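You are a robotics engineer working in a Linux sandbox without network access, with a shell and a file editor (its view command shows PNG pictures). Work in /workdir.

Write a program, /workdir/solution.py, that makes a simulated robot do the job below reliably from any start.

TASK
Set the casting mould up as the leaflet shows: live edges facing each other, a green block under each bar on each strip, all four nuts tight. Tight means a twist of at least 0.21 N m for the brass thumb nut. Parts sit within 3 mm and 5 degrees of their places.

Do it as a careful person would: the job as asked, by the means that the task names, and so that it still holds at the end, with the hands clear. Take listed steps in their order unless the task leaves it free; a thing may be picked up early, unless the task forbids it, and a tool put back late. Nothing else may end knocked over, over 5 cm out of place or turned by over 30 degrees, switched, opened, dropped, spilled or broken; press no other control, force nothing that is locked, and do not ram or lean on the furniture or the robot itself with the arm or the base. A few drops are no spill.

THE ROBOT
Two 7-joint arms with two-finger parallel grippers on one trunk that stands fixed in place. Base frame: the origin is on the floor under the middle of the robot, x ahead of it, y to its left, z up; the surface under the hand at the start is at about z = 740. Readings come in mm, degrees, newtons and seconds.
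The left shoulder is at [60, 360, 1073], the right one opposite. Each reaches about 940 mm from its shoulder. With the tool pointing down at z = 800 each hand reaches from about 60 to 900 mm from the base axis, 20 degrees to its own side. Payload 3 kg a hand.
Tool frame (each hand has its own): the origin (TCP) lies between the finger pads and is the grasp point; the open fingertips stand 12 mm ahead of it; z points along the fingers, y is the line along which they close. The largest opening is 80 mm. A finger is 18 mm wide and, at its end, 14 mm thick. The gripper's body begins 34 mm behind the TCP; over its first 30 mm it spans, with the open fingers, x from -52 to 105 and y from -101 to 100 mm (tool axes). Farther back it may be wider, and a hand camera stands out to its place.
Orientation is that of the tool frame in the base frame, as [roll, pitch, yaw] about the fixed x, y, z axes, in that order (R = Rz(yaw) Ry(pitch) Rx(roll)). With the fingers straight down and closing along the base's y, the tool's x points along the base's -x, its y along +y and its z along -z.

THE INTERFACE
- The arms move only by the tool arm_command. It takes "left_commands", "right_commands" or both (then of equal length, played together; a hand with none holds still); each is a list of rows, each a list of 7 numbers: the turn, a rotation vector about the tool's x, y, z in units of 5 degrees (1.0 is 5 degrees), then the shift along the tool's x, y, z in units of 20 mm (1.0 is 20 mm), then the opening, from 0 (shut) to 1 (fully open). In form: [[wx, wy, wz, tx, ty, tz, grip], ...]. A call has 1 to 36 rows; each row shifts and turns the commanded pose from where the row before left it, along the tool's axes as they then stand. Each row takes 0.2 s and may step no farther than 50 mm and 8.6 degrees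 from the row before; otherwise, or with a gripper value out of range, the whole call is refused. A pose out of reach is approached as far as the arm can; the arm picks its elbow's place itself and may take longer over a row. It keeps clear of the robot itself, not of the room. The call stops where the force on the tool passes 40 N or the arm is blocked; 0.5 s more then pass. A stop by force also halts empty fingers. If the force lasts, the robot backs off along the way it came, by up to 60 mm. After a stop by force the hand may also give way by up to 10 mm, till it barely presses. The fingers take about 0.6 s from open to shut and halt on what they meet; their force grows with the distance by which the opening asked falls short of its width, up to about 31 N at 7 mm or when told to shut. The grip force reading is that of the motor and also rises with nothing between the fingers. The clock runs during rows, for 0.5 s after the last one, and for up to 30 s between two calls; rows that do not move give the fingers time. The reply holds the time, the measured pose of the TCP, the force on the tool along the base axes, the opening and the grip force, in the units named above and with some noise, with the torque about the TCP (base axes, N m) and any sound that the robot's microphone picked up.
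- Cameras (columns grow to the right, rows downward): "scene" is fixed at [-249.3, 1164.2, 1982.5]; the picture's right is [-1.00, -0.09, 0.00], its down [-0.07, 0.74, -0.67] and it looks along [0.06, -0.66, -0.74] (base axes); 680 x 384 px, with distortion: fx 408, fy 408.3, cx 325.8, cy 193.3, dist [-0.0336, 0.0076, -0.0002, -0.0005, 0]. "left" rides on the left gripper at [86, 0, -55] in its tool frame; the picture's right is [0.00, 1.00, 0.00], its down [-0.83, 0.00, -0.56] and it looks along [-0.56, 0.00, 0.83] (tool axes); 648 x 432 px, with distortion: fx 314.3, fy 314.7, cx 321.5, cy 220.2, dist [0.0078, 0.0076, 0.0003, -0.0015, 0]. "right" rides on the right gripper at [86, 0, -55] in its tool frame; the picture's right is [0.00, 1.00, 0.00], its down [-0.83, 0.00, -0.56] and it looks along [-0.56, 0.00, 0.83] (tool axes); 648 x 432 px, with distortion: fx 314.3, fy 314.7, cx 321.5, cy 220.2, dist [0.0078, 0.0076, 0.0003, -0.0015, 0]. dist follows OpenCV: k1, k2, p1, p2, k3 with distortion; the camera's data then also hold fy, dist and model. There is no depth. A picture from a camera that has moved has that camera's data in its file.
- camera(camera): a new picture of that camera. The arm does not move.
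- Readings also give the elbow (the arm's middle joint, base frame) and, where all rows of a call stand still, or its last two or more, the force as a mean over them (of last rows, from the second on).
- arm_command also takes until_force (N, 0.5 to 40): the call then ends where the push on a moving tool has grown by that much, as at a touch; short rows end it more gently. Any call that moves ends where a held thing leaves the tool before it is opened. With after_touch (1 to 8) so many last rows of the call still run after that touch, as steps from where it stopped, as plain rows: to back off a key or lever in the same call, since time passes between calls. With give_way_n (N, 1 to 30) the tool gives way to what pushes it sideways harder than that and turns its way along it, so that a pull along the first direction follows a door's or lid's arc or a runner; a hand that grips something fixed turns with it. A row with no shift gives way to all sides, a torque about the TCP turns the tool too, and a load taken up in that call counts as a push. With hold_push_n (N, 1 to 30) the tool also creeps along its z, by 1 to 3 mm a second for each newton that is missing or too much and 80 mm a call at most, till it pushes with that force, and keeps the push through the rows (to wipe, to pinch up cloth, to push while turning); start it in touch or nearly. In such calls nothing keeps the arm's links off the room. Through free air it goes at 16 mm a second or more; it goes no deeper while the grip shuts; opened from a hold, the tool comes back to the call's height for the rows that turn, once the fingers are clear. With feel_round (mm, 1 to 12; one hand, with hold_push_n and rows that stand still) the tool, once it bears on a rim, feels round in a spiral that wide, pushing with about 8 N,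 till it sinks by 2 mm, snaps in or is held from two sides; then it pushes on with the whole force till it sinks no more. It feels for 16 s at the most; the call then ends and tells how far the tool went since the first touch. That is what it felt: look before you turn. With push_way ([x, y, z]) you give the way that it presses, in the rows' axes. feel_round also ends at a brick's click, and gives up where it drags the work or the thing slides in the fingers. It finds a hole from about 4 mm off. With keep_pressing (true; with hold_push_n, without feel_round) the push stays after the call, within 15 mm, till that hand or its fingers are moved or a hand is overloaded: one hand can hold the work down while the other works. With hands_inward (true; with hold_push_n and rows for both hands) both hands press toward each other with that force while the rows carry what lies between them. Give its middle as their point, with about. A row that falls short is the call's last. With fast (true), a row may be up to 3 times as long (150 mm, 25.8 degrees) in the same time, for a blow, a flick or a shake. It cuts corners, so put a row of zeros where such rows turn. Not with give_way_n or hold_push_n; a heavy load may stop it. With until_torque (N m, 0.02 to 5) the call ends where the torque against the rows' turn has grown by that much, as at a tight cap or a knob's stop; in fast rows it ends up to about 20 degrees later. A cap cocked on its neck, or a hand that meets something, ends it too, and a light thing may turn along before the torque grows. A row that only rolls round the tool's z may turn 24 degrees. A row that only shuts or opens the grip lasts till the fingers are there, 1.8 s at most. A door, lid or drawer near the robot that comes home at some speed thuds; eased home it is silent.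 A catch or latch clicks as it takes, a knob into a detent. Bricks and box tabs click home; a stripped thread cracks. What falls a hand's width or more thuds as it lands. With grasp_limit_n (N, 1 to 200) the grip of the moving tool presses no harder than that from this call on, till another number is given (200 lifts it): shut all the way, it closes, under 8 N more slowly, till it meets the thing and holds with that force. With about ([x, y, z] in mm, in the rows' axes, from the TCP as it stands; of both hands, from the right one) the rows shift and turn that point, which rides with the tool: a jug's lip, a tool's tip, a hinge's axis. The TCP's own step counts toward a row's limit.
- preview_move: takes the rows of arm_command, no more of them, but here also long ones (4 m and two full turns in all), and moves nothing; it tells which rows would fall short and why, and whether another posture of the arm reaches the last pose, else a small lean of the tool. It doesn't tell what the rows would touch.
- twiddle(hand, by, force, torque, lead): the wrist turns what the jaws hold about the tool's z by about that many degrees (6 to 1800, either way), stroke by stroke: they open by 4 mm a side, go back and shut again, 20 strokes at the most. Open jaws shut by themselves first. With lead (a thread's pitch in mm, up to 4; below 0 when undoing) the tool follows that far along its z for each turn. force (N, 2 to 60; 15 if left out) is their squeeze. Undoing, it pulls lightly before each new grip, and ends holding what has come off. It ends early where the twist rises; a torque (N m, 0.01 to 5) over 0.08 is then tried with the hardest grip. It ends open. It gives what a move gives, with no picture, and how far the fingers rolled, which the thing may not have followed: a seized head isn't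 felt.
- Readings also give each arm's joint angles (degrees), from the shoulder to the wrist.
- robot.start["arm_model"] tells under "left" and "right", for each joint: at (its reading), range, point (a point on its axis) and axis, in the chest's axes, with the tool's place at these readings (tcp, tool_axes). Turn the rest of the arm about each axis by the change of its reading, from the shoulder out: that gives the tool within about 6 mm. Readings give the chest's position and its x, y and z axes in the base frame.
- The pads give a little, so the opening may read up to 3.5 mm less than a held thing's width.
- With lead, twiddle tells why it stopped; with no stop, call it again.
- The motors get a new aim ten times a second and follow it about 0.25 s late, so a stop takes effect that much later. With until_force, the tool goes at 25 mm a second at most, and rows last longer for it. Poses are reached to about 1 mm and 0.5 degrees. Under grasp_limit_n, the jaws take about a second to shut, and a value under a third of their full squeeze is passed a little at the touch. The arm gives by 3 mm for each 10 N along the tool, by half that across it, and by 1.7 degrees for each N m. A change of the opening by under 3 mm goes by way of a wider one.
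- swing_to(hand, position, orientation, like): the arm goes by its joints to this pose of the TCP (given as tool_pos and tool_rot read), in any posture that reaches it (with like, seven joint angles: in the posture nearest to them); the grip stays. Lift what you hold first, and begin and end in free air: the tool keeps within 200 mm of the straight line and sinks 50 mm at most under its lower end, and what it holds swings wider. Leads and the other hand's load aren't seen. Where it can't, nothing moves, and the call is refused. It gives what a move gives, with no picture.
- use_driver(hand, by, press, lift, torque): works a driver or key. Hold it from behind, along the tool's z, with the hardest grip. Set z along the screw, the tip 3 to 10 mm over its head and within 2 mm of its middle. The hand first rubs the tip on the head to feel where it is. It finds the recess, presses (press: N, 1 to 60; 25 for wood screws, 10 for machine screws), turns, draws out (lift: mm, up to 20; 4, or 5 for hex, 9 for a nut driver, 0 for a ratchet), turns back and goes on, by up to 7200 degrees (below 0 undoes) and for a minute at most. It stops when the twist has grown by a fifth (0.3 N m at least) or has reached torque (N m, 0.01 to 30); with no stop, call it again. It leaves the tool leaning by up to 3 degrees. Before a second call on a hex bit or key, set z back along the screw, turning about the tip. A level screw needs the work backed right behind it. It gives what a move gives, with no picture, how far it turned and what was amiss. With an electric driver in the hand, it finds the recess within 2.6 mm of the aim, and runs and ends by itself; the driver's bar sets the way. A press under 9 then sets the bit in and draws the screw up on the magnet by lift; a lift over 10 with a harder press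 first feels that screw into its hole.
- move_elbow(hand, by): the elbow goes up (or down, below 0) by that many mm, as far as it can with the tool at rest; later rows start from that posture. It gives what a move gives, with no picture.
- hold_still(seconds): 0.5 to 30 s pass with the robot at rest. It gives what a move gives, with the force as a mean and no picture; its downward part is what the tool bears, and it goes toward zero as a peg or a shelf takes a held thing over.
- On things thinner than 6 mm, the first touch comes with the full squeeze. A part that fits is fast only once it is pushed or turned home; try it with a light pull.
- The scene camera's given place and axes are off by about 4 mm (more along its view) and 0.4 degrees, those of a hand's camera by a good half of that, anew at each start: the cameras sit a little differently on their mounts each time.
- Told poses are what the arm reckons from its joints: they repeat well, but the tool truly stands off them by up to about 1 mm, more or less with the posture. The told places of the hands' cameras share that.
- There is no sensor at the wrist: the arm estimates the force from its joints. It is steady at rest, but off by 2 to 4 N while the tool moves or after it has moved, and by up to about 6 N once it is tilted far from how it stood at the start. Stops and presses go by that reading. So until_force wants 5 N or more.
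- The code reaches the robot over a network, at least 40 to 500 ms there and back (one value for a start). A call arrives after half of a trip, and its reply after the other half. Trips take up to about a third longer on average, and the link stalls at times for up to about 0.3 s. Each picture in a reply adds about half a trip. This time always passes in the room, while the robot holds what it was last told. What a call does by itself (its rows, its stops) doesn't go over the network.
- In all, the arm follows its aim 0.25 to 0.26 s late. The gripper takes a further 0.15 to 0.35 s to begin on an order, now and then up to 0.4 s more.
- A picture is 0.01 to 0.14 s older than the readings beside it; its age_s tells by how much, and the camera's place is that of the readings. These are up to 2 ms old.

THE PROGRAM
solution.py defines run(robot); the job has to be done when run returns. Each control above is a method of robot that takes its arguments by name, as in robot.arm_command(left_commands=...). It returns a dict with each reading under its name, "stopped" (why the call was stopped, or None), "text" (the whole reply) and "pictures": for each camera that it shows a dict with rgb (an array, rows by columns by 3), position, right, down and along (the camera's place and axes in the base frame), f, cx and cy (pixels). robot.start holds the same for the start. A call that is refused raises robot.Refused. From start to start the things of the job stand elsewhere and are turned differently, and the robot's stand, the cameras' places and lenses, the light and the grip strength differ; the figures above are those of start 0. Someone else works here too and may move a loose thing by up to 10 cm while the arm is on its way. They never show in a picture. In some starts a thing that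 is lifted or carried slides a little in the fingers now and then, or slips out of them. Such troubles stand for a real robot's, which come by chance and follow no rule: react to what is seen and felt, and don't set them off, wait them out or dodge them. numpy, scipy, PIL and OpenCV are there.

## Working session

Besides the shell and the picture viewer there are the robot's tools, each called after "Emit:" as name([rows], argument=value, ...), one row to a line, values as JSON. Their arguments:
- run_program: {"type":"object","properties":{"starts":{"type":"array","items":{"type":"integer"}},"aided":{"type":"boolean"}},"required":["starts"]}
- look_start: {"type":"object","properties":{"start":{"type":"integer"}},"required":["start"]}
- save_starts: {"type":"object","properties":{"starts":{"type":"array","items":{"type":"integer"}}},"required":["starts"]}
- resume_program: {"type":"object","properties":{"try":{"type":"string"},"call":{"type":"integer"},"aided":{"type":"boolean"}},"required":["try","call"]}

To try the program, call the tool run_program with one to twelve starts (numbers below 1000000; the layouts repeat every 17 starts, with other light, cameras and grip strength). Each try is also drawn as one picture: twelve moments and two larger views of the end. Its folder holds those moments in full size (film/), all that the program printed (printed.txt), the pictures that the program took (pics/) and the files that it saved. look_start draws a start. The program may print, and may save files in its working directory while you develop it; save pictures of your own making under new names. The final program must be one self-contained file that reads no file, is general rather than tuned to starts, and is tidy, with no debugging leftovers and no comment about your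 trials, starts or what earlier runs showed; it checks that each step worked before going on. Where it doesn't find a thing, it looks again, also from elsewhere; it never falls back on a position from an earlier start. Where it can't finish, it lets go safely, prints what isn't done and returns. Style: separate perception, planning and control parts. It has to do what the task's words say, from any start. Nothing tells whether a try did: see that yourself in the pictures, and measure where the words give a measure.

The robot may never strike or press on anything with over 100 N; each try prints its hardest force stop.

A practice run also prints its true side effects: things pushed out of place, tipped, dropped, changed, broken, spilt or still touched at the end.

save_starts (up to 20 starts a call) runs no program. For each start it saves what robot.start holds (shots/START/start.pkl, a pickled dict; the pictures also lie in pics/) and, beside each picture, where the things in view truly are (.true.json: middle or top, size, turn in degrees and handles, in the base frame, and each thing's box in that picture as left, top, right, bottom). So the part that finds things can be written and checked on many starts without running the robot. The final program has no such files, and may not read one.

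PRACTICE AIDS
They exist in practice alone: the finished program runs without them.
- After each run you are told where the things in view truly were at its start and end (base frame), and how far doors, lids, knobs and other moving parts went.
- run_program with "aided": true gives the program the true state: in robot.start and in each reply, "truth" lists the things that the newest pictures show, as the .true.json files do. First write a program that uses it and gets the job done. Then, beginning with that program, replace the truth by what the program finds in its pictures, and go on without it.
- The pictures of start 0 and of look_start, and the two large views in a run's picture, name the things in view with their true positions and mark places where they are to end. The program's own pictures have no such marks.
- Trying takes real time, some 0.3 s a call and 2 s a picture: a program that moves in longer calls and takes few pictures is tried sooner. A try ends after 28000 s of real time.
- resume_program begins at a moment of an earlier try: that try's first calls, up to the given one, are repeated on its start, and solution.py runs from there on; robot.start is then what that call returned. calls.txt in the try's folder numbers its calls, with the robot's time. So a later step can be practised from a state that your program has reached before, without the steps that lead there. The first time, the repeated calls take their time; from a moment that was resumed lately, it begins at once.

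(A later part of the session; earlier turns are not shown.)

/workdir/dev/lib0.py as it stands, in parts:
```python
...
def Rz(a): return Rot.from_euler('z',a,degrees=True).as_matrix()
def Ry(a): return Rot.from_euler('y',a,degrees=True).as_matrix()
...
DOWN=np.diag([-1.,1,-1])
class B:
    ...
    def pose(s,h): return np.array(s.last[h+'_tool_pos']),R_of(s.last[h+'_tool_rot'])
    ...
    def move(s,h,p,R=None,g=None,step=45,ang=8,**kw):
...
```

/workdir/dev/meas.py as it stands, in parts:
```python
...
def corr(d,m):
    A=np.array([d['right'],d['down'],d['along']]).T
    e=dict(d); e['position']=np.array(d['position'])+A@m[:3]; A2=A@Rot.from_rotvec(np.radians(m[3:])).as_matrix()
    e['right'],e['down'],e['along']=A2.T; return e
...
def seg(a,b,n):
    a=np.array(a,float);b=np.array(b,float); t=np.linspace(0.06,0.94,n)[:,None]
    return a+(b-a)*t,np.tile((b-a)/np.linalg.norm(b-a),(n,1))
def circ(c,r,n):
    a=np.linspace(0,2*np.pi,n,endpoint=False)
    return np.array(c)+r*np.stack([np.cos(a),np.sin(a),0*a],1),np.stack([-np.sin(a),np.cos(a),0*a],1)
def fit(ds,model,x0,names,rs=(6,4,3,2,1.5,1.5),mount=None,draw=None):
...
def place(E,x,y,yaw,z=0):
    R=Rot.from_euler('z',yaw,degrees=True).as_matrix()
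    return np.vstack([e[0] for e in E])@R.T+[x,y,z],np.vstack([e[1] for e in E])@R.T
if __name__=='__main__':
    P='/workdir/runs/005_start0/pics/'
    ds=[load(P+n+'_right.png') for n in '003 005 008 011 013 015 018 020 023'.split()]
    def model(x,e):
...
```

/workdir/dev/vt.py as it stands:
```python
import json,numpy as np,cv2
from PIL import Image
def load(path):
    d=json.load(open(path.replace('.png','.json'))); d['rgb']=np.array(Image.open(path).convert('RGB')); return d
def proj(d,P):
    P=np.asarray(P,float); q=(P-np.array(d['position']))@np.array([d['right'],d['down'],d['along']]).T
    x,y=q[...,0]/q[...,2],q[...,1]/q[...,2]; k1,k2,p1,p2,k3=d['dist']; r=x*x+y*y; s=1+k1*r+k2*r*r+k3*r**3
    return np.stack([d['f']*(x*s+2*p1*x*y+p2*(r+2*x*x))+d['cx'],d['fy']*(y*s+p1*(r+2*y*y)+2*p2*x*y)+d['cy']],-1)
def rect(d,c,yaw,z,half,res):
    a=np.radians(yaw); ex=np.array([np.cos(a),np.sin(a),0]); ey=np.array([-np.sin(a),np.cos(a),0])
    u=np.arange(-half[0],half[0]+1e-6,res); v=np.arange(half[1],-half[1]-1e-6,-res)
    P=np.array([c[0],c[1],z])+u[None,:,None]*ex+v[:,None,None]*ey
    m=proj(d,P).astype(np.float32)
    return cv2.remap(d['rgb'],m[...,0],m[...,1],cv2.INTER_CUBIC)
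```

View /tmp/m0.png

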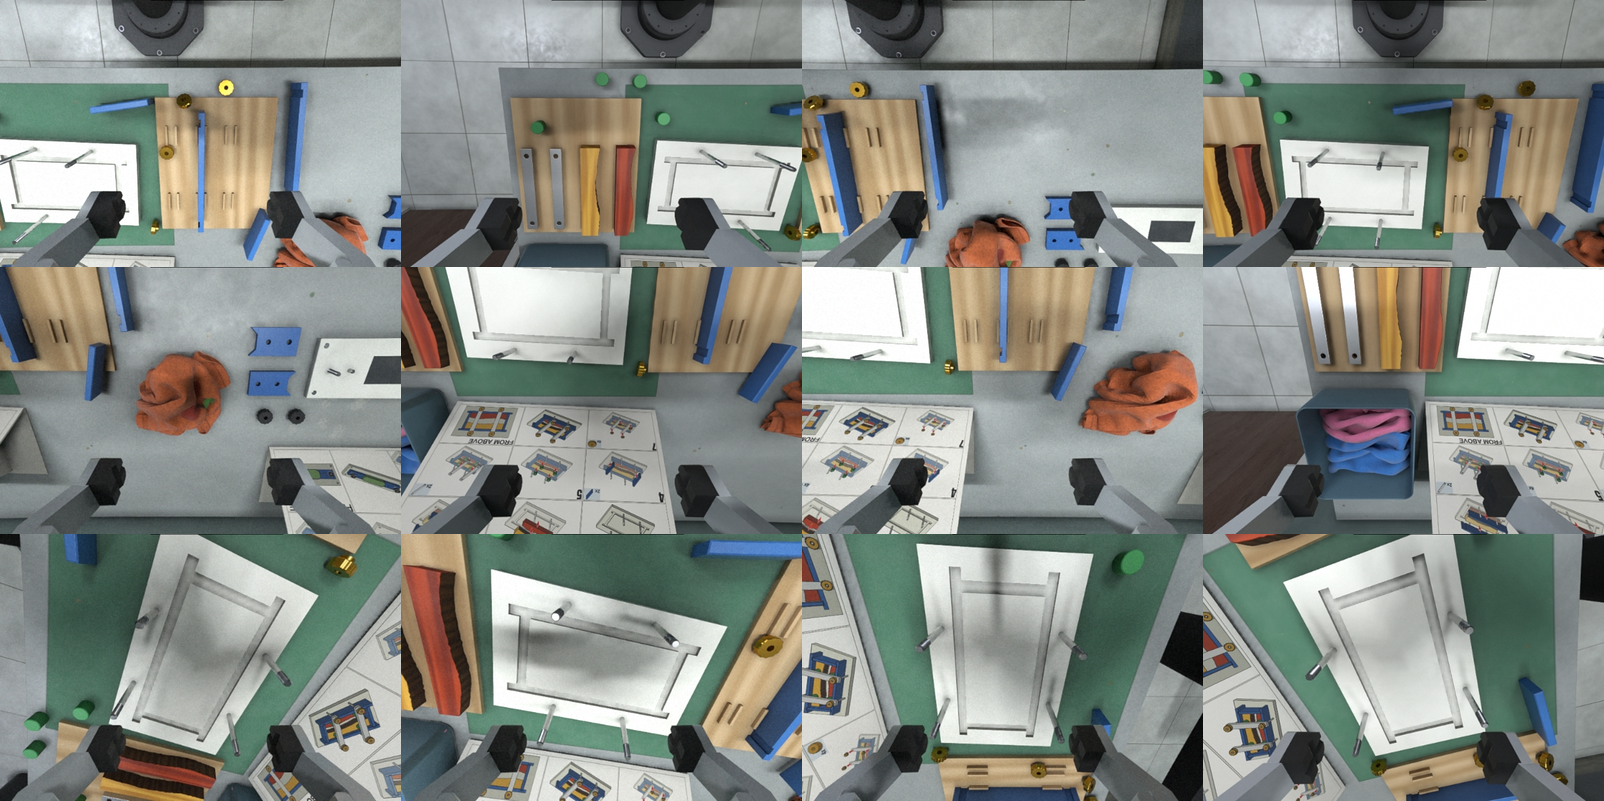

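```bash
cd /workdir
cat > /tmp/s.py <<'E'
import sys; sys.path.insert(0,'dev')
from meas import *
m=np.array([0.41,2.46,-4.33,0.13,0.04,0.21])
P='runs/004_start0/pics/'
top=corr(load(P+'025_right.png'),m); side=corr(load('runs/003_start0/pics/028_right.png'),m); s2=corr(load(P+'015_right.png'),m)
def edges(d,c,z,lo,hi,xs):
    im=rect(d,c,180,z,(100,30),0.25).astype(float)   # local frame yaw 180
    out=[]
    for x in xs:
        j=int((x+100)*4); pr=im[:,max(j-4,0):j+5].mean(1); g=np.linalg.norm(pr[4:]-pr[:-4],axis=1); y=30-(np.arange(len(g))+2)*0.25
        k=(y>lo)&(y<hi); out.append(y[k][g[k].argmax()])
    return np.array(out)
xs=np.r_[-96,np.arange(-84,85,12),96]
for n,c in(('red',(639,-169)),('yel',(639,-238))):
    print(n,'straight top',edges(top,c,772.3,15,24,xs[1:-1:3]))
    print(' top live',edges(s2,c,772.3,-22,0,xs).tolist())
    print(' top live',edges(top,c,772.3,-22,0,xs).tolist())
    print(' bot live',edges(s2,c,748.3,-26,0,xs).tolist())
ims=[rect(top,(639,-203),180,772.3,(105,60),1/3),rect(s2,(639,-203),180,748.3,(105,60),1/3)]
b=corr(load(P+'029_right.png'),m)
def bar(x,e):
    E=[]
    for s in(-1,1): E+=[seg((-92,x[4]*s,0),(92,x[4]*s,0),20),seg((x[5]*s,-11,0),(x[5]*s,11,0),5),circ((x[6]*s,0,0),x[7],16)]
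    return place(E,x[0],x[1],x[2],x[3])
fit([b,top],bar,np.array([639,-365,0,760.5,11,92,77,5]),'X Y yaw z w l hx hr'.split(),rs=(3,2,1.5,1.5),mount=m)
ds=[corr(load('runs/005_start0/pics/'+n+'_right.png'),m) for n in ('011',)]
def gr(x,e): return place([seg((-90,62.55,757.2-x[0]),(90,62.55,757.2-x[0]),20),seg((-90,-49.35,757.2-x[0]),(90,-49.35,757.2-x[0]),20)],630.67,50.62,-89.06)
for d0 in(6,8,10): fit(ds,gr,np.array([d0]),['depth'],rs=(2,1.5),mount=np.zeros(6))
l=load(P+'044_left.png'); w=rect(l,(500,305),0,791,(35,20),1/9)
n=load('runs/006_start0/pics/046_left.png')['rgb'][230:320,50:370]
ims2=[w,cv2.resize(n,(630,177),interpolation=cv2.INTER_CUBIC)]
W=np.zeros((730,1270,3),np.uint8)
for im,(y,x) in zip(ims+ims2,((0,0),(0,635),(365,0),(365,635))): W[y:y+im.shape[0],x:x+im.shape[1]]=im
nn=rect(load(P+'051_left.png'),(522,448),0,764,(20,18),1/5); W[545:545+nn.shape[0],635:635+nn.shape[1]]=nn
Image.fromarray(W).save('/tmp/m0.png')
E
python3 /tmp/s.py
```

```text
red straight top [23.75 23.75 23.75 23.75 23.75]
 top live [-11.25, -12.75, -14.75, -16.75, -18.25, -18.75, -18.25, -16.25, -13.75, -14.0, -12.25, -11.25, -10.5, -11.0, -12.0, -14.0, -17.0]
 top live [-0.25, -0.25, -0.25, -16.5, -16.5, -16.25, -16.0, -16.0, -16.0, -16.0, -16.25, -16.25, -16.5, -16.75, -17.0, -17.5, -18.0]
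 bot live [-9.5, -12.75, -1.5, -3.75, -4.25, -18.5, -18.0, -16.25, -13.75, -13.5, -12.0, -10.75, -10.5, -11.0, -11.75, -13.75, -17.0]
yel straight top [23.75 23.75 23.75 23.75 23.75]
 top live [-16.0, -16.75, -17.0, -18.5, -18.75, -15.25, -13.25, -12.25, -11.0, -10.0, -10.0, -11.25, -13.25, -13.5, -14.75, -16.75, -2.0]
 top live [-0.25, -0.25, -0.25, -0.25, -0.25, -0.25, -0.25, -0.25, -0.25, -0.25, -0.25, -0.25, -0.25, -0.25, -0.25, -0.25, -0.25]
 bot live [-15.75, -16.5, -16.5, -18.0, -18.0, -15.0, -12.75, -11.75, -10.5, -9.5, -9.25, -11.0, -13.0, -13.25, -14.5, -16.25, -18.25]
{'X': 639.95, 'Y': -366.23, 'yaw': -0.12, 'z': 761.7, 'w': 10.79, 'l': 92.75, 'hx': 77.36, 'hr': 4.94} [] med 0.072 68
{'depth': 6.05} [] med 0.111 41
{'depth': 6.05} [] med 0.125 41
{'depth': 6.06} [] med 0.11 41
```

View /tmp/m0.png

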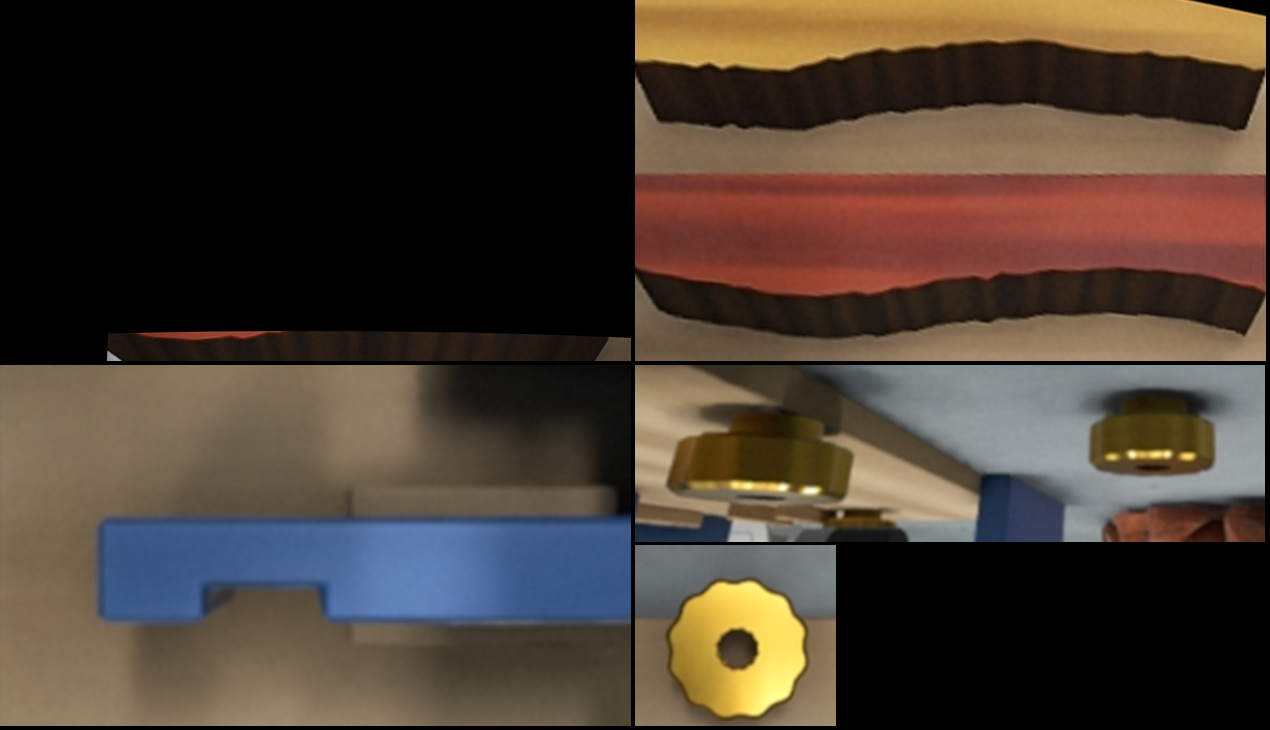

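```bash
cd /workdir
cat dev/lib0.py > solution.py; cat >> solution.py <<'E'
def run(robot):
    import io,contextlib,re
    b=B(robot)
    with contextlib.redirect_stdout(io.StringIO()):
        b.move('right',[400,-500,1050],DOWN); b.move('left',[500,360,900],DOWN)
    p0,R0=b.pose('left')
    def pv(p,yaw,pitch):
        rows=[];P,R=p0,R0
        for q,S in ((p0,Rz(yaw/2)@DOWN),(np.array([p[0],p[1],880.]),Ry(pitch)@Rz(yaw)@DOWN),(np.array(p,float),Ry(pitch)@Rz(yaw)@DOWN)):
            rows.append([float(v) for v in np.r_[np.degrees(Rot.from_matrix(R.T@S).as_rotvec())/5,R.T@(q-P)/20,1]]); P,R=q,S
        return robot.preview_move(left_commands=rows)
    r=pv([500,360,760],0,0); print(r)
    print(pv([250,360,760],0,0)); print(pv([550,50,800],110,0))
    for pitch in (0,20):
      for y in (430,360,250):
        print('pitch',pitch,'y',y,[ (x,''.join('x' if 'short' in pv([x,y,760],yaw,pitch)['text'] else '.' for yaw in (90,0,-90,-180))) for x in (240,270,300,330,360)])
    for pitch in (0,-20,-40):
        print('far',pitch,[(x,''.join('x' if 'short' in pv([x,360,z],0,pitch)['text'] else '.' for z in (760,830))) for x in (820,840,860,880,900,920,940,960)])
    print('yaw',[(yaw,'x' if 'short' in pv([550,50,800],yaw,0)['text'] else '.') for yaw in (70,80,90,100,110,120,-220,-230,-240,-250,-260,-270)])
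    print('cross',[(y,''.join('x' if 'short' in pv([x,y,760],0,0)['text'] else '.' for x in (270,350,450,550))) for y in (100,0,-100,-200,-300)])
E
```

```text
(no output)
```

Emit:
run_program(starts=[0])

```text
start 0: the program ran to its end; ended at 29 s after 205 calls; force stops 0; side effects: none; picture: runs/010_start0/film.png
truly, at the start (base frame, mm): mould base middle [631.0, 51.0, 787.0], turned -89.0 degrees; long mould wall middle [428.0, 251.0, 761.0], turned 101.0 degrees; short mould wall middle [571.0, 342.0, 770.0], turned -5.0 degrees; red live-edge strip middle [639.0, -169.0, 761.0], turned 180.0 degrees; hold-down bar middle [639.0, -307.0, 755.0], turned 180.0 degrees; long mould wall middle [600.0, 305.0, 770.0], turned 0.0 degrees; short mould wall middle [695.0, 464.0, 761.0], turned 3.0 degrees; yellow live-edge strip middle [639.0, -238.0, 761.0], turned 180.0 degrees; hold-down bar middle [639.0, -365.0, 755.0], turned 180.0 degrees; pressure block middle [487.0, -106.0, 751.0], turned 8.0 degrees; pressure block middle [485.0, -64.0, 751.0], turned 29.0 degrees; pressure block middle [500.0, -257.0, 760.0], turned 48.0 degrees; pressure block middle [417.0, -231.0, 751.0], turned 74.0 degrees; brass thumb nut middle [542.0, 524.0, 747.0], turned -42.0 degrees; brass thumb nut middle [522.0, 448.0, 756.0], turned -133.0 degrees; brass thumb nut middle [421.0, 510.0, 747.0], turned 124.0 degrees
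truly, at the end (base frame, mm): mould base middle [631.0, 51.0, 787.0], turned -89.0 degrees; long mould wall middle [428.0, 251.0, 761.0], turned 101.0 degrees; short mould wall middle [571.0, 342.0, 770.0], turned -5.0 degrees; red live-edge strip middle [639.0, -169.0, 761.0], turned 180.0 degrees; hold-down bar middle [639.0, -307.0, 755.0], turned 180.0 degrees; long mould wall middle [600.0, 305.0, 770.0], turned 0.0 degrees; short mould wall middle [695.0, 464.0, 761.0], turned 3.0 degrees; yellow live-edge strip middle [639.0, -238.0, 761.0], turned 180.0 degrees; hold-down bar middle [639.0, -365.0, 755.0], turned 180.0 degrees; pressure block middle [487.0, -106.0, 751.0], turned 8.0 degrees; pressure block middle [485.0, -64.0, 751.0], turned 29.0 degrees; pressure block middle [500.0, -257.0, 760.0], turned 48.0 degrees; pressure block middle [417.0, -231.0, 751.0], turned 74.0 degrees; brass thumb nut middle [542.0, 524.0, 747.0], turned -42.0 degrees; brass thumb nut middle [522.0, 448.0, 756.0], turned -133.0 degrees; brass thumb nut middle [421.0, 510.0, 747.0], turned 124.0 degrees
{'stopped': None, 'text': 'every row is in reach', 'every row is in reach': '', 'pictures': {}}
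{'stopped': None, 'text': 'left hand would fall short: row 2, 3 (row 2: joint 4 at its end (1 is at the shoulder); short by 70.0 mm and 0.0 degrees; no clear posture reaches the last pose from here; it does with the tool turned by [-11.0, 11.0, 0.0] degrees about the base axes)', 'left hand would fall short': 'row 2, 3 (row 2: joint 4 at its end (1 is at the shoulder); short by 70.0 mm and 0.0 degrees; no clear posture reaches the last pose from here; it does with the tool turned by [-11.0, 11.0, 0.0] degrees about the base axes)', 'pictures': {}}
{'stopped': None, 'text': 'every row is in reach', 'every row is in reach': '', 'pictures': {}}
pitch 0 y 430 [(240, 'xxxx'), (270, 'xxxx'), (300, 'xxxx'), (330, '.x.x'), (360, '....')]
pitch 0 y 360 [(240, 'xxxx'), (270, 'xxxx'), (300, 'xxxx'), (330, '...x'), (360, '....')]
pitch 0 y 250 [(240, 'xxxx'), (270, 'xxxx'), (300, '....'), (330, '..xx'), (360, '....')]
pitch 20 y 430 [(240, '...x'), (270, '....'), (300, '....'), (330, '....'), (360, '....')]
pitch 20 y 360 [(240, '...x'), (270, '....'), (300, '....'), (330, '....'), (360, '....')]
pitch 20 y 250 [(240, '....'), (270, '....'), (300, '....'), (330, '....'), (360, '....')]
far 0 [(820, '..'), (840, '..'), (860, '..'), (880, 'xx'), (900, 'xx'), (920, 'xx'), (940, 'xx'), (960, 'xx')]
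far -20 [(820, '..'), (840, '..'), (860, '..'), (880, '..'), (900, '..'), (920, '..'), (940, 'xx'), (960, 'xx')]
far -40 [(820, '..'), (840, '..'), (860, '..'), (880, '..'), (900, '..'), (920, '..'), (940, '..'), (960, 'x.')]
yaw [(70, '.'), (80, '.'), (90, '.'), (100, '.'), (110, '.'), (120, '.'), (-220, '.'), (-230, '.'), (-240, '.'), (-250, '.'), (-260, '.'), (-270, '.')]
cross [(100, '....'), (0, '....'), (-100, '....'), (-200, '....'), (-300, '...x')]
```

```bash
cd /workdir; head -c 1500 runs/010_start0/printed.txt
```

```text
{'stopped': None, 'text': 'every row is in reach', 'every row is in reach': '', 'pictures': {}}
{'stopped': None, 'text': 'left hand would fall short: row 2, 3 (row 2: joint 4 at its end (1 is at the shoulder); short by 70.0 mm and 0.0 degrees; no clear posture reaches the last pose from here; it does with the tool turned by [-11.0, 11.0, 0.0] degrees about the base axes)', 'left hand would fall short': 'row 2, 3 (row 2: joint 4 at its end (1 is at the shoulder); short by 70.0 mm and 0.0 degrees; no clear posture reaches the last pose from here; it does with the tool turned by [-11.0, 11.0, 0.0] degrees about the base axes)', 'pictures': {}}
{'stopped': None, 'text': 'every row is in reach', 'every row is in reach': '', 'pictures': {}}
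pitch 0 y 430 [(240, 'xxxx'), (270, 'xxxx'), (300, 'xxxx'), (330, '.x.x'), (360, '....')]
pitch 0 y 360 [(240, 'xxxx'), (270, 'xxxx'), (300, 'xxxx'), (330, '...x'), (360, '....')]
pitch 0 y 250 [(240, 'xxxx'), (270, 'xxxx'), (300, '....'), (330, '..xx'), (360, '....')]
pitch 20 y 430 [(240, '...x'), (270, '....'), (300, '....'), (330, '....'), (360, '....')]
pitch 20 y 360 [(240, '...x'), (270, '....'), (300, '....'), (330, '....'), (360, '....')]
pitch 20 y 250 [(240, '....'), (270, '....'), (300, '....'), (330, '....'), (360, '....')]
far 0 [(820, '..'), (840, '..'), (860, '..'), (880, 'xx'), (900, 'xx'), (920, 'xx'), (940, 'xx'), (960, 'xx')]
far -20 [(820, '..'), (840, '..'), (860, '..'), (880, '..'), (900, '..'), (920, '..'), (940, 'xx'), 
```

```bash
cd /workdir; mkdir -p src
cat > src/00_head.py <<'E'
"""Set up the casting mould: strips, long walls, short walls, blocks, bars, nuts.

The file has five parts: geometry, perception, planning, control and the job itself.
Lengths are in mm and angles in degrees; a pose is a 4 x 4 matrix in the robot's base frame.
"""
import itertools
import math
from dataclasses import dataclass, field

import cv2
import numpy as np
from scipy.spatial import ConvexHull
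from scipy.spatial.transform import Rotation

E
cat > src/10_geometry.py <<'E'

# ======================================================================================
# Geometry: poses, and the shapes of the parts and of the gripper
# ======================================================================================

UP = np.array([0.0, 0.0, 1.0])
TABLE_Z = 740.0
BOARD_HEIGHT = 9.0
PLATE = 18.0
GROOVE_DEPTH = 6.0
STUD_X, STUD_Y, STUD_TOP = 55.0, 77.0, 76.0
STUDS = [(sx * STUD_X, sy * STUD_Y) for sx in (-1, 1) for sy in (-1, 1)]


def shift(x=0.0, y=0.0, z=0.0):
    pose = np.eye(4)
    pose[:3, 3] = x, y, z
    return pose


def turn(x=0.0, y=0.0, z=0.0):
    """The pose of a rotation vector given in degrees."""
    pose = np.eye(4)
    pose[:3, :3] = Rotation.from_rotvec([x, y, z], degrees=True).as_matrix()
    return pose


def inverse(pose):
    result = np.eye(4)
    result[:3, :3] = pose[:3, :3].T
    result[:3, 3] = -pose[:3, :3].T @ pose[:3, 3]
    return result


def transform(pose, points):
    return np.asarray(points, float) @ pose[:3, :3].T + pose[:3, 3]


def rotation_vector(pose):
    return Rotation.from_matrix(pose[:3, :3]).as_rotvec(degrees=True)


def unit(vectors):
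    vectors = np.asarray(vectors, float)
    return vectors / np.maximum(np.linalg.norm(vectors, axis=-1, keepdims=True), 1e-9)


def heading(pose):
    """The direction of a pose's x axis, seen from above."""
    return math.degrees(math.atan2(pose[1, 0], pose[0, 0]))


def tilt(pose):
    return math.degrees(math.acos(np.clip(pose[2, 2], -1.0, 1.0)))


def wrap(angle, period=360.0):
    return (angle + period / 2) % period - period / 2


def distance(a, b):
    return float(np.linalg.norm(a[:3, 3] - b[:3, 3]))


def upright(pose):
    """The pose with its z axis turned straight up by the shortest way."""
    axis = np.cross(pose[:3, 2], UP)
    if np.linalg.norm(axis) < 1e-6:
        axis = pose[:3, 1]
    result = turn(*(unit(axis) * tilt(pose))) @ pose
    result[:3, 3] = pose[:3, 3]
    return result


def rectangle(half_x, half_y, x=0.0, y=0.0):
    return np.array([(-1, -1), (1, -1), (1, 1), (-1, 1)]) * (half_x, half_y) + (x, y)


def circle(radius, count, x=0.0, y=0.0):
    angles = np.arange(count) * 2 * np.pi / count
    return radius * np.c_[np.cos(angles), np.sin(angles)] + (x, y)


def extrude(outline, low, high):
    return np.vstack([np.c_[outline, np.full(len(outline), z)] for z in (low, high)])


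class Solid:
    """A convex body, kept as its corners and its bounding planes."""

    def __init__(self, corners):
        self.corners = np.asarray(corners, float)
        self.planes = np.unique(ConvexHull(self.corners).equations.round(6), axis=0)

    def depth_outside(self, points):
        return (points @ self.planes[:, :3].T + self.planes[:, 3]).max(axis=-1)

    def hides(self, points, eye, margin):
        """Which points are behind or in the body, grown by the margin, as seen from the eye."""
        start = points @ self.planes[:, :3].T + self.planes[:, 3] - margin
        slope = (eye - points) @ self.planes[:, :3].T
        slope = np.where(np.abs(slope) < 1e-9, 1e-9, slope)
        crossing = -start / slope
        enters = np.where(slope < 0, crossing, 0.0).max(axis=1)
        leaves = np.where(slope > 0, crossing, 1.0).min(axis=1)
        return np.maximum(enters, 0.0) < np.minimum(leaves, 1.0)


class Shape:
    """A part in its own frame: convex solids, and sample points along its edges.

    An edge sample holds a point, its tangent, the normals of the two faces that meet there,
    the radius by which the edge is rounded, and whether it is the rim of a recess.
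    """

    def __init__(self, size, step):
        self.size = np.array(size, float)
        self.step = step
        self.solids, self.self_hiding, self.coloured = [], [], []
        self.edges = np.zeros((0, 14))

    def add_edge(self, a, b, normal_a, normal_b, radius=0.0, recess=False, step=None):
        a, b = np.asarray(a, float), np.asarray(b, float)
        count = max(1, round(np.linalg.norm(b - a) / (step or self.step)))
        inset = radius * (np.asarray(normal_a, float) + normal_b)
        points = a + (b - a) * ((np.arange(count) + 0.5) / count)[:, None] - inset
        rest = np.r_[unit(b - a), normal_a, normal_b, radius, recess]
        self.edges = np.vstack([self.edges, np.c_[points, np.tile(rest, (count, 1))]])

    def add_rim(self, outline, z, facing, radius=0.0, recess=False):
        """The border of a level face (outline anticlockwise) that looks up (1) or down (-1)."""
        for a, b in zip(outline, np.roll(outline, -1, axis=0)):
            side = unit([b[1] - a[1], a[0] - b[0], 0.0]) * (-1 if recess else 1)
            step = min(self.step, max(np.linalg.norm(b - a) / 3, 3.5))
            self.add_edge((*a, z), (*b, z), facing * UP, side, radius, recess, step)

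    def add_prism(self, outline, low, high, radius=0.0):
        self.add_rim(outline, high, 1, radius)
        self.add_rim(outline, low, -1, radius)
        for before, corner, after in zip(np.roll(outline, 1, axis=0), outline, np.roll(outline, -1, axis=0)):
            first, second = unit(corner - before), unit(after - corner)
            if first[0] * second[1] - first[1] * second[0] > 0.05:
                sharp = first @ second < 0.5
                self.add_edge((*corner, low), (*corner, high), (first[1], -first[0], 0.0),
                              (second[1], -second[0], 0.0), radius * sharp, step=min(self.step, 5.0))
        self.solids.append(Solid(extrude(outline, low, high)))


def base_shape():
    """The base plate; its origin is the middle of its top face."""
    shape = Shape((290, 190, PLATE), 9.0)
    shape.add_rim(rectangle(145, 95), 0.0, 1)
    shape.add_rim(rectangle(99.4, 49.4), 0.0, 1)
    half = np.array([(125.6, -62.6), (125.6, -49.4), (112.6, -49.4), (112.6, 49.4), (125.6, 49.4), (125.6, 62.6)])
    shape.add_rim(np.vstack([half, -half]), 0.0, 1, recess=True)
    shape.edges[:, 13] = 1.0
    shape.solids = [Solid(extrude(rectangle(145, 95), -PLATE, 0.0))]
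    shape.self_hiding = [Solid(extrude(circle(6.0, 8, x, y), 0.0, STUD_TOP)) for x, y in STUDS]
    shape.solids += [Solid(extrude(circle(4.2, 8, x, y), 0.0, STUD_TOP)) for x, y in STUDS]
    shape.coloured = [extrude(rectangle(145, 95), 0.0, 0.0)]
    return shape


def wall_shape(length, slotted):
    """A wall; the long one has two slots in its -y face."""
    shape = Shape((length, 12, 42), 7.0 if slotted else 5.0)
    outline = rectangle(length / 2, 6)
    if slotted:
        slots = [(x + dx, y) for x in (-106, 106) for dx, y in ((-6.6, -6), (-6.6, -2), (6.6, -2), (6.6, -6))]
        outline = np.vstack([outline[:1], slots, outline[1:]])
    shape.add_prism(outline, -21, 21, radius=0.6)
    shape.coloured = [shape.solids[0].corners]
    return shape


def strip_shape(live_edge):
    """A timber strip with its sawn face at +y and its live edge toward -y."""
    shape = Shape((196, 38, 24), 7.0)
    outline = np.vstack([np.c_[np.r_[-98, np.arange(-84, 85, 12), 98], live_edge], [(98, 19), (-98, 19)]])
    shape.add_prism(outline, -12, 12)
    shape.live_edge = outline[:-2]
    shape.coloured = [extrude(rectangle(98, 14.5, y=4.5), 12, 12)]
    return shape


def bar_shape():
    shape = Shape((184, 22, 12), 6.0)
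    shape.add_prism(rectangle(92, 11), -6, 6, radius=0.3)
    for x in (-STUD_Y, STUD_Y):
        for facing in (1, -1):
            shape.add_rim(circle(5.05, 12, x), 6 * facing, facing, recess=True)
    shape.coloured = [extrude(rectangle(70, 11), 6, 6)]
    return shape


def block_shape():
    shape = Shape((24, 24, 22), 4.0)
    shape.add_prism(circle(12.05, 28), -11, 11, radius=0.6)
    shape.coloured = [shape.solids[0].corners]
    return shape


def nut_shape():
    """A knurled disc with a narrow collar below it."""
    shape = Shape((29, 29, 15), 4.0)
    shape.add_prism(circle(14.1, 28), -2.5, 7.5, radius=0.6)
    shape.add_prism(circle(7.8, 16), -7.5, -2.5)
    shape.edges = shape.edges[(np.abs(shape.edges[:, 2] + 2.5) > 0.01)]
    for facing in (1, -1):
        shape.add_rim(circle(4.3, 12), 7.5 * facing, facing, recess=True)
    shape.self_hiding = [Solid(extrude(circle(12.5, 12), -1.5, 6.0))]
    shape.coloured = [solid.corners for solid in shape.solids]
    return shape


SHAPES = {
    "base": base_shape(),
    "red strip": strip_shape([-11.1, -12.8, -14.8, -16.8, -18.3, -18.9, -18.3, -16.3, -14.0, -13.8, -12.2,
                              -11.1, -10.5, -11.0, -12.0, -14.0, -17.4]),
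    "yellow strip": strip_shape([-15.9, -16.7, -17.0, -18.4, -18.8, -15.3, -13.2, -12.2, -11.0, -10.0, -9.9,
                                 -11.2, -13.2, -13.5, -14.7, -16.6, -18.7]),
    "long wall": wall_shape(250, slotted=True),
    "short wall": wall_shape(106, slotted=False),
    "block": block_shape(),
    "bar": bar_shape(),
    "nut": nut_shape(),
}
ROUND = ("block", "nut")


def lowest(kind, pose):
    return min(transform(pose, solid.corners)[:, 2].min() for solid in SHAPES[kind].solids)


def finger_boxes(opening):
    """The fingers as boxes in the tool frame: rows of middle and half size."""
    gap = opening / 2
    boxes = [(0, gap + 7.0, 2, 9, 7.0, 10), (0, gap + 12, -14, 10, 8, 6), (0, gap + 18, -29, 10.5, 9, 9)]
    return np.array([(x, side * y, z, a, b, c) for side in (-1, 1) for x, y, z, a, b, c in boxes])


HAND_BOXES = np.array([(0, 0, -46, 22, 102, 11), (0, 0, -80, 32, 102, 25), (-41, 0, -67, 12, 18, 20),
                       (91, 0, -68, 18, 14, 17), (55, 0, -88, 25, 8, 12), (0, 0, -170, 55, 55, 65)], float)
BOX_SIGNS = np.array(list(itertools.product((-1, 1), repeat=3)))


def box_corners(boxes):
    return boxes[:, None, :3] + BOX_SIGNS * boxes[:, None, 3:]

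E
python3 - <<'E'
import pickle,numpy as np
from scipy.spatial.transform import Rotation as Rot
for s in (0,1,2,5,9):
    d=pickle.load(open(f'/workdir/shots/{s}/start.pkl','rb'))
    for h in('left','right'):
        R=Rot.from_euler('xyz',d[h+'_tool_rot'],degrees=True).as_matrix(); p=d['pictures'][h]
        print(s,h,(R.T@(p['position']-d[h+'_tool_pos'])).round(2),(R.T@p['along']).round(4),p['cx'],p['cy'],p['f'])
E
```

```text
0 left [ 85.8   0.1 -54.4] [-0.5613  0.001   0.8277] 321.5 220.2 314.3
0 right [ 85.3  -0.2 -54.2] [-5.611e-01  6.000e-04  8.278e-01] 321.5 220.2 314.3
1 left [ 86.   -0.5 -54.2] [-0.5627 -0.0014  0.8266] 321.5 220.2 314.3
1 right [ 85.7   0.4 -54. ] [-0.562  -0.0011  0.8271] 321.5 220.2 314.3
2 left [ 84.9  -0.4 -54.4] [-0.5634  0.      0.8262] 321.5 220.2 314.3
2 right [ 85.7   0.4 -53.7] [-5.638e-01 -3.000e-04  8.259e-01] 321.5 220.2 314.3
5 left [ 86.    0.2 -53.9] [-0.5627 -0.001   0.8267] 321.5 220.2 314.3
5 right [ 8.59e+01  5.00e-02 -5.39e+01] [-0.5637 -0.0022  0.826 ] 321.5 220.2 314.3
9 left [ 85.49  -0.6  -54.35] [-5.634e-01  6.000e-04  8.262e-01] 321.5 220.2 314.3
9 right [ 85.9    0.15 -54.1 ] [-0.5632  0.0014  0.8263] 321.5 220.2 314.3
```

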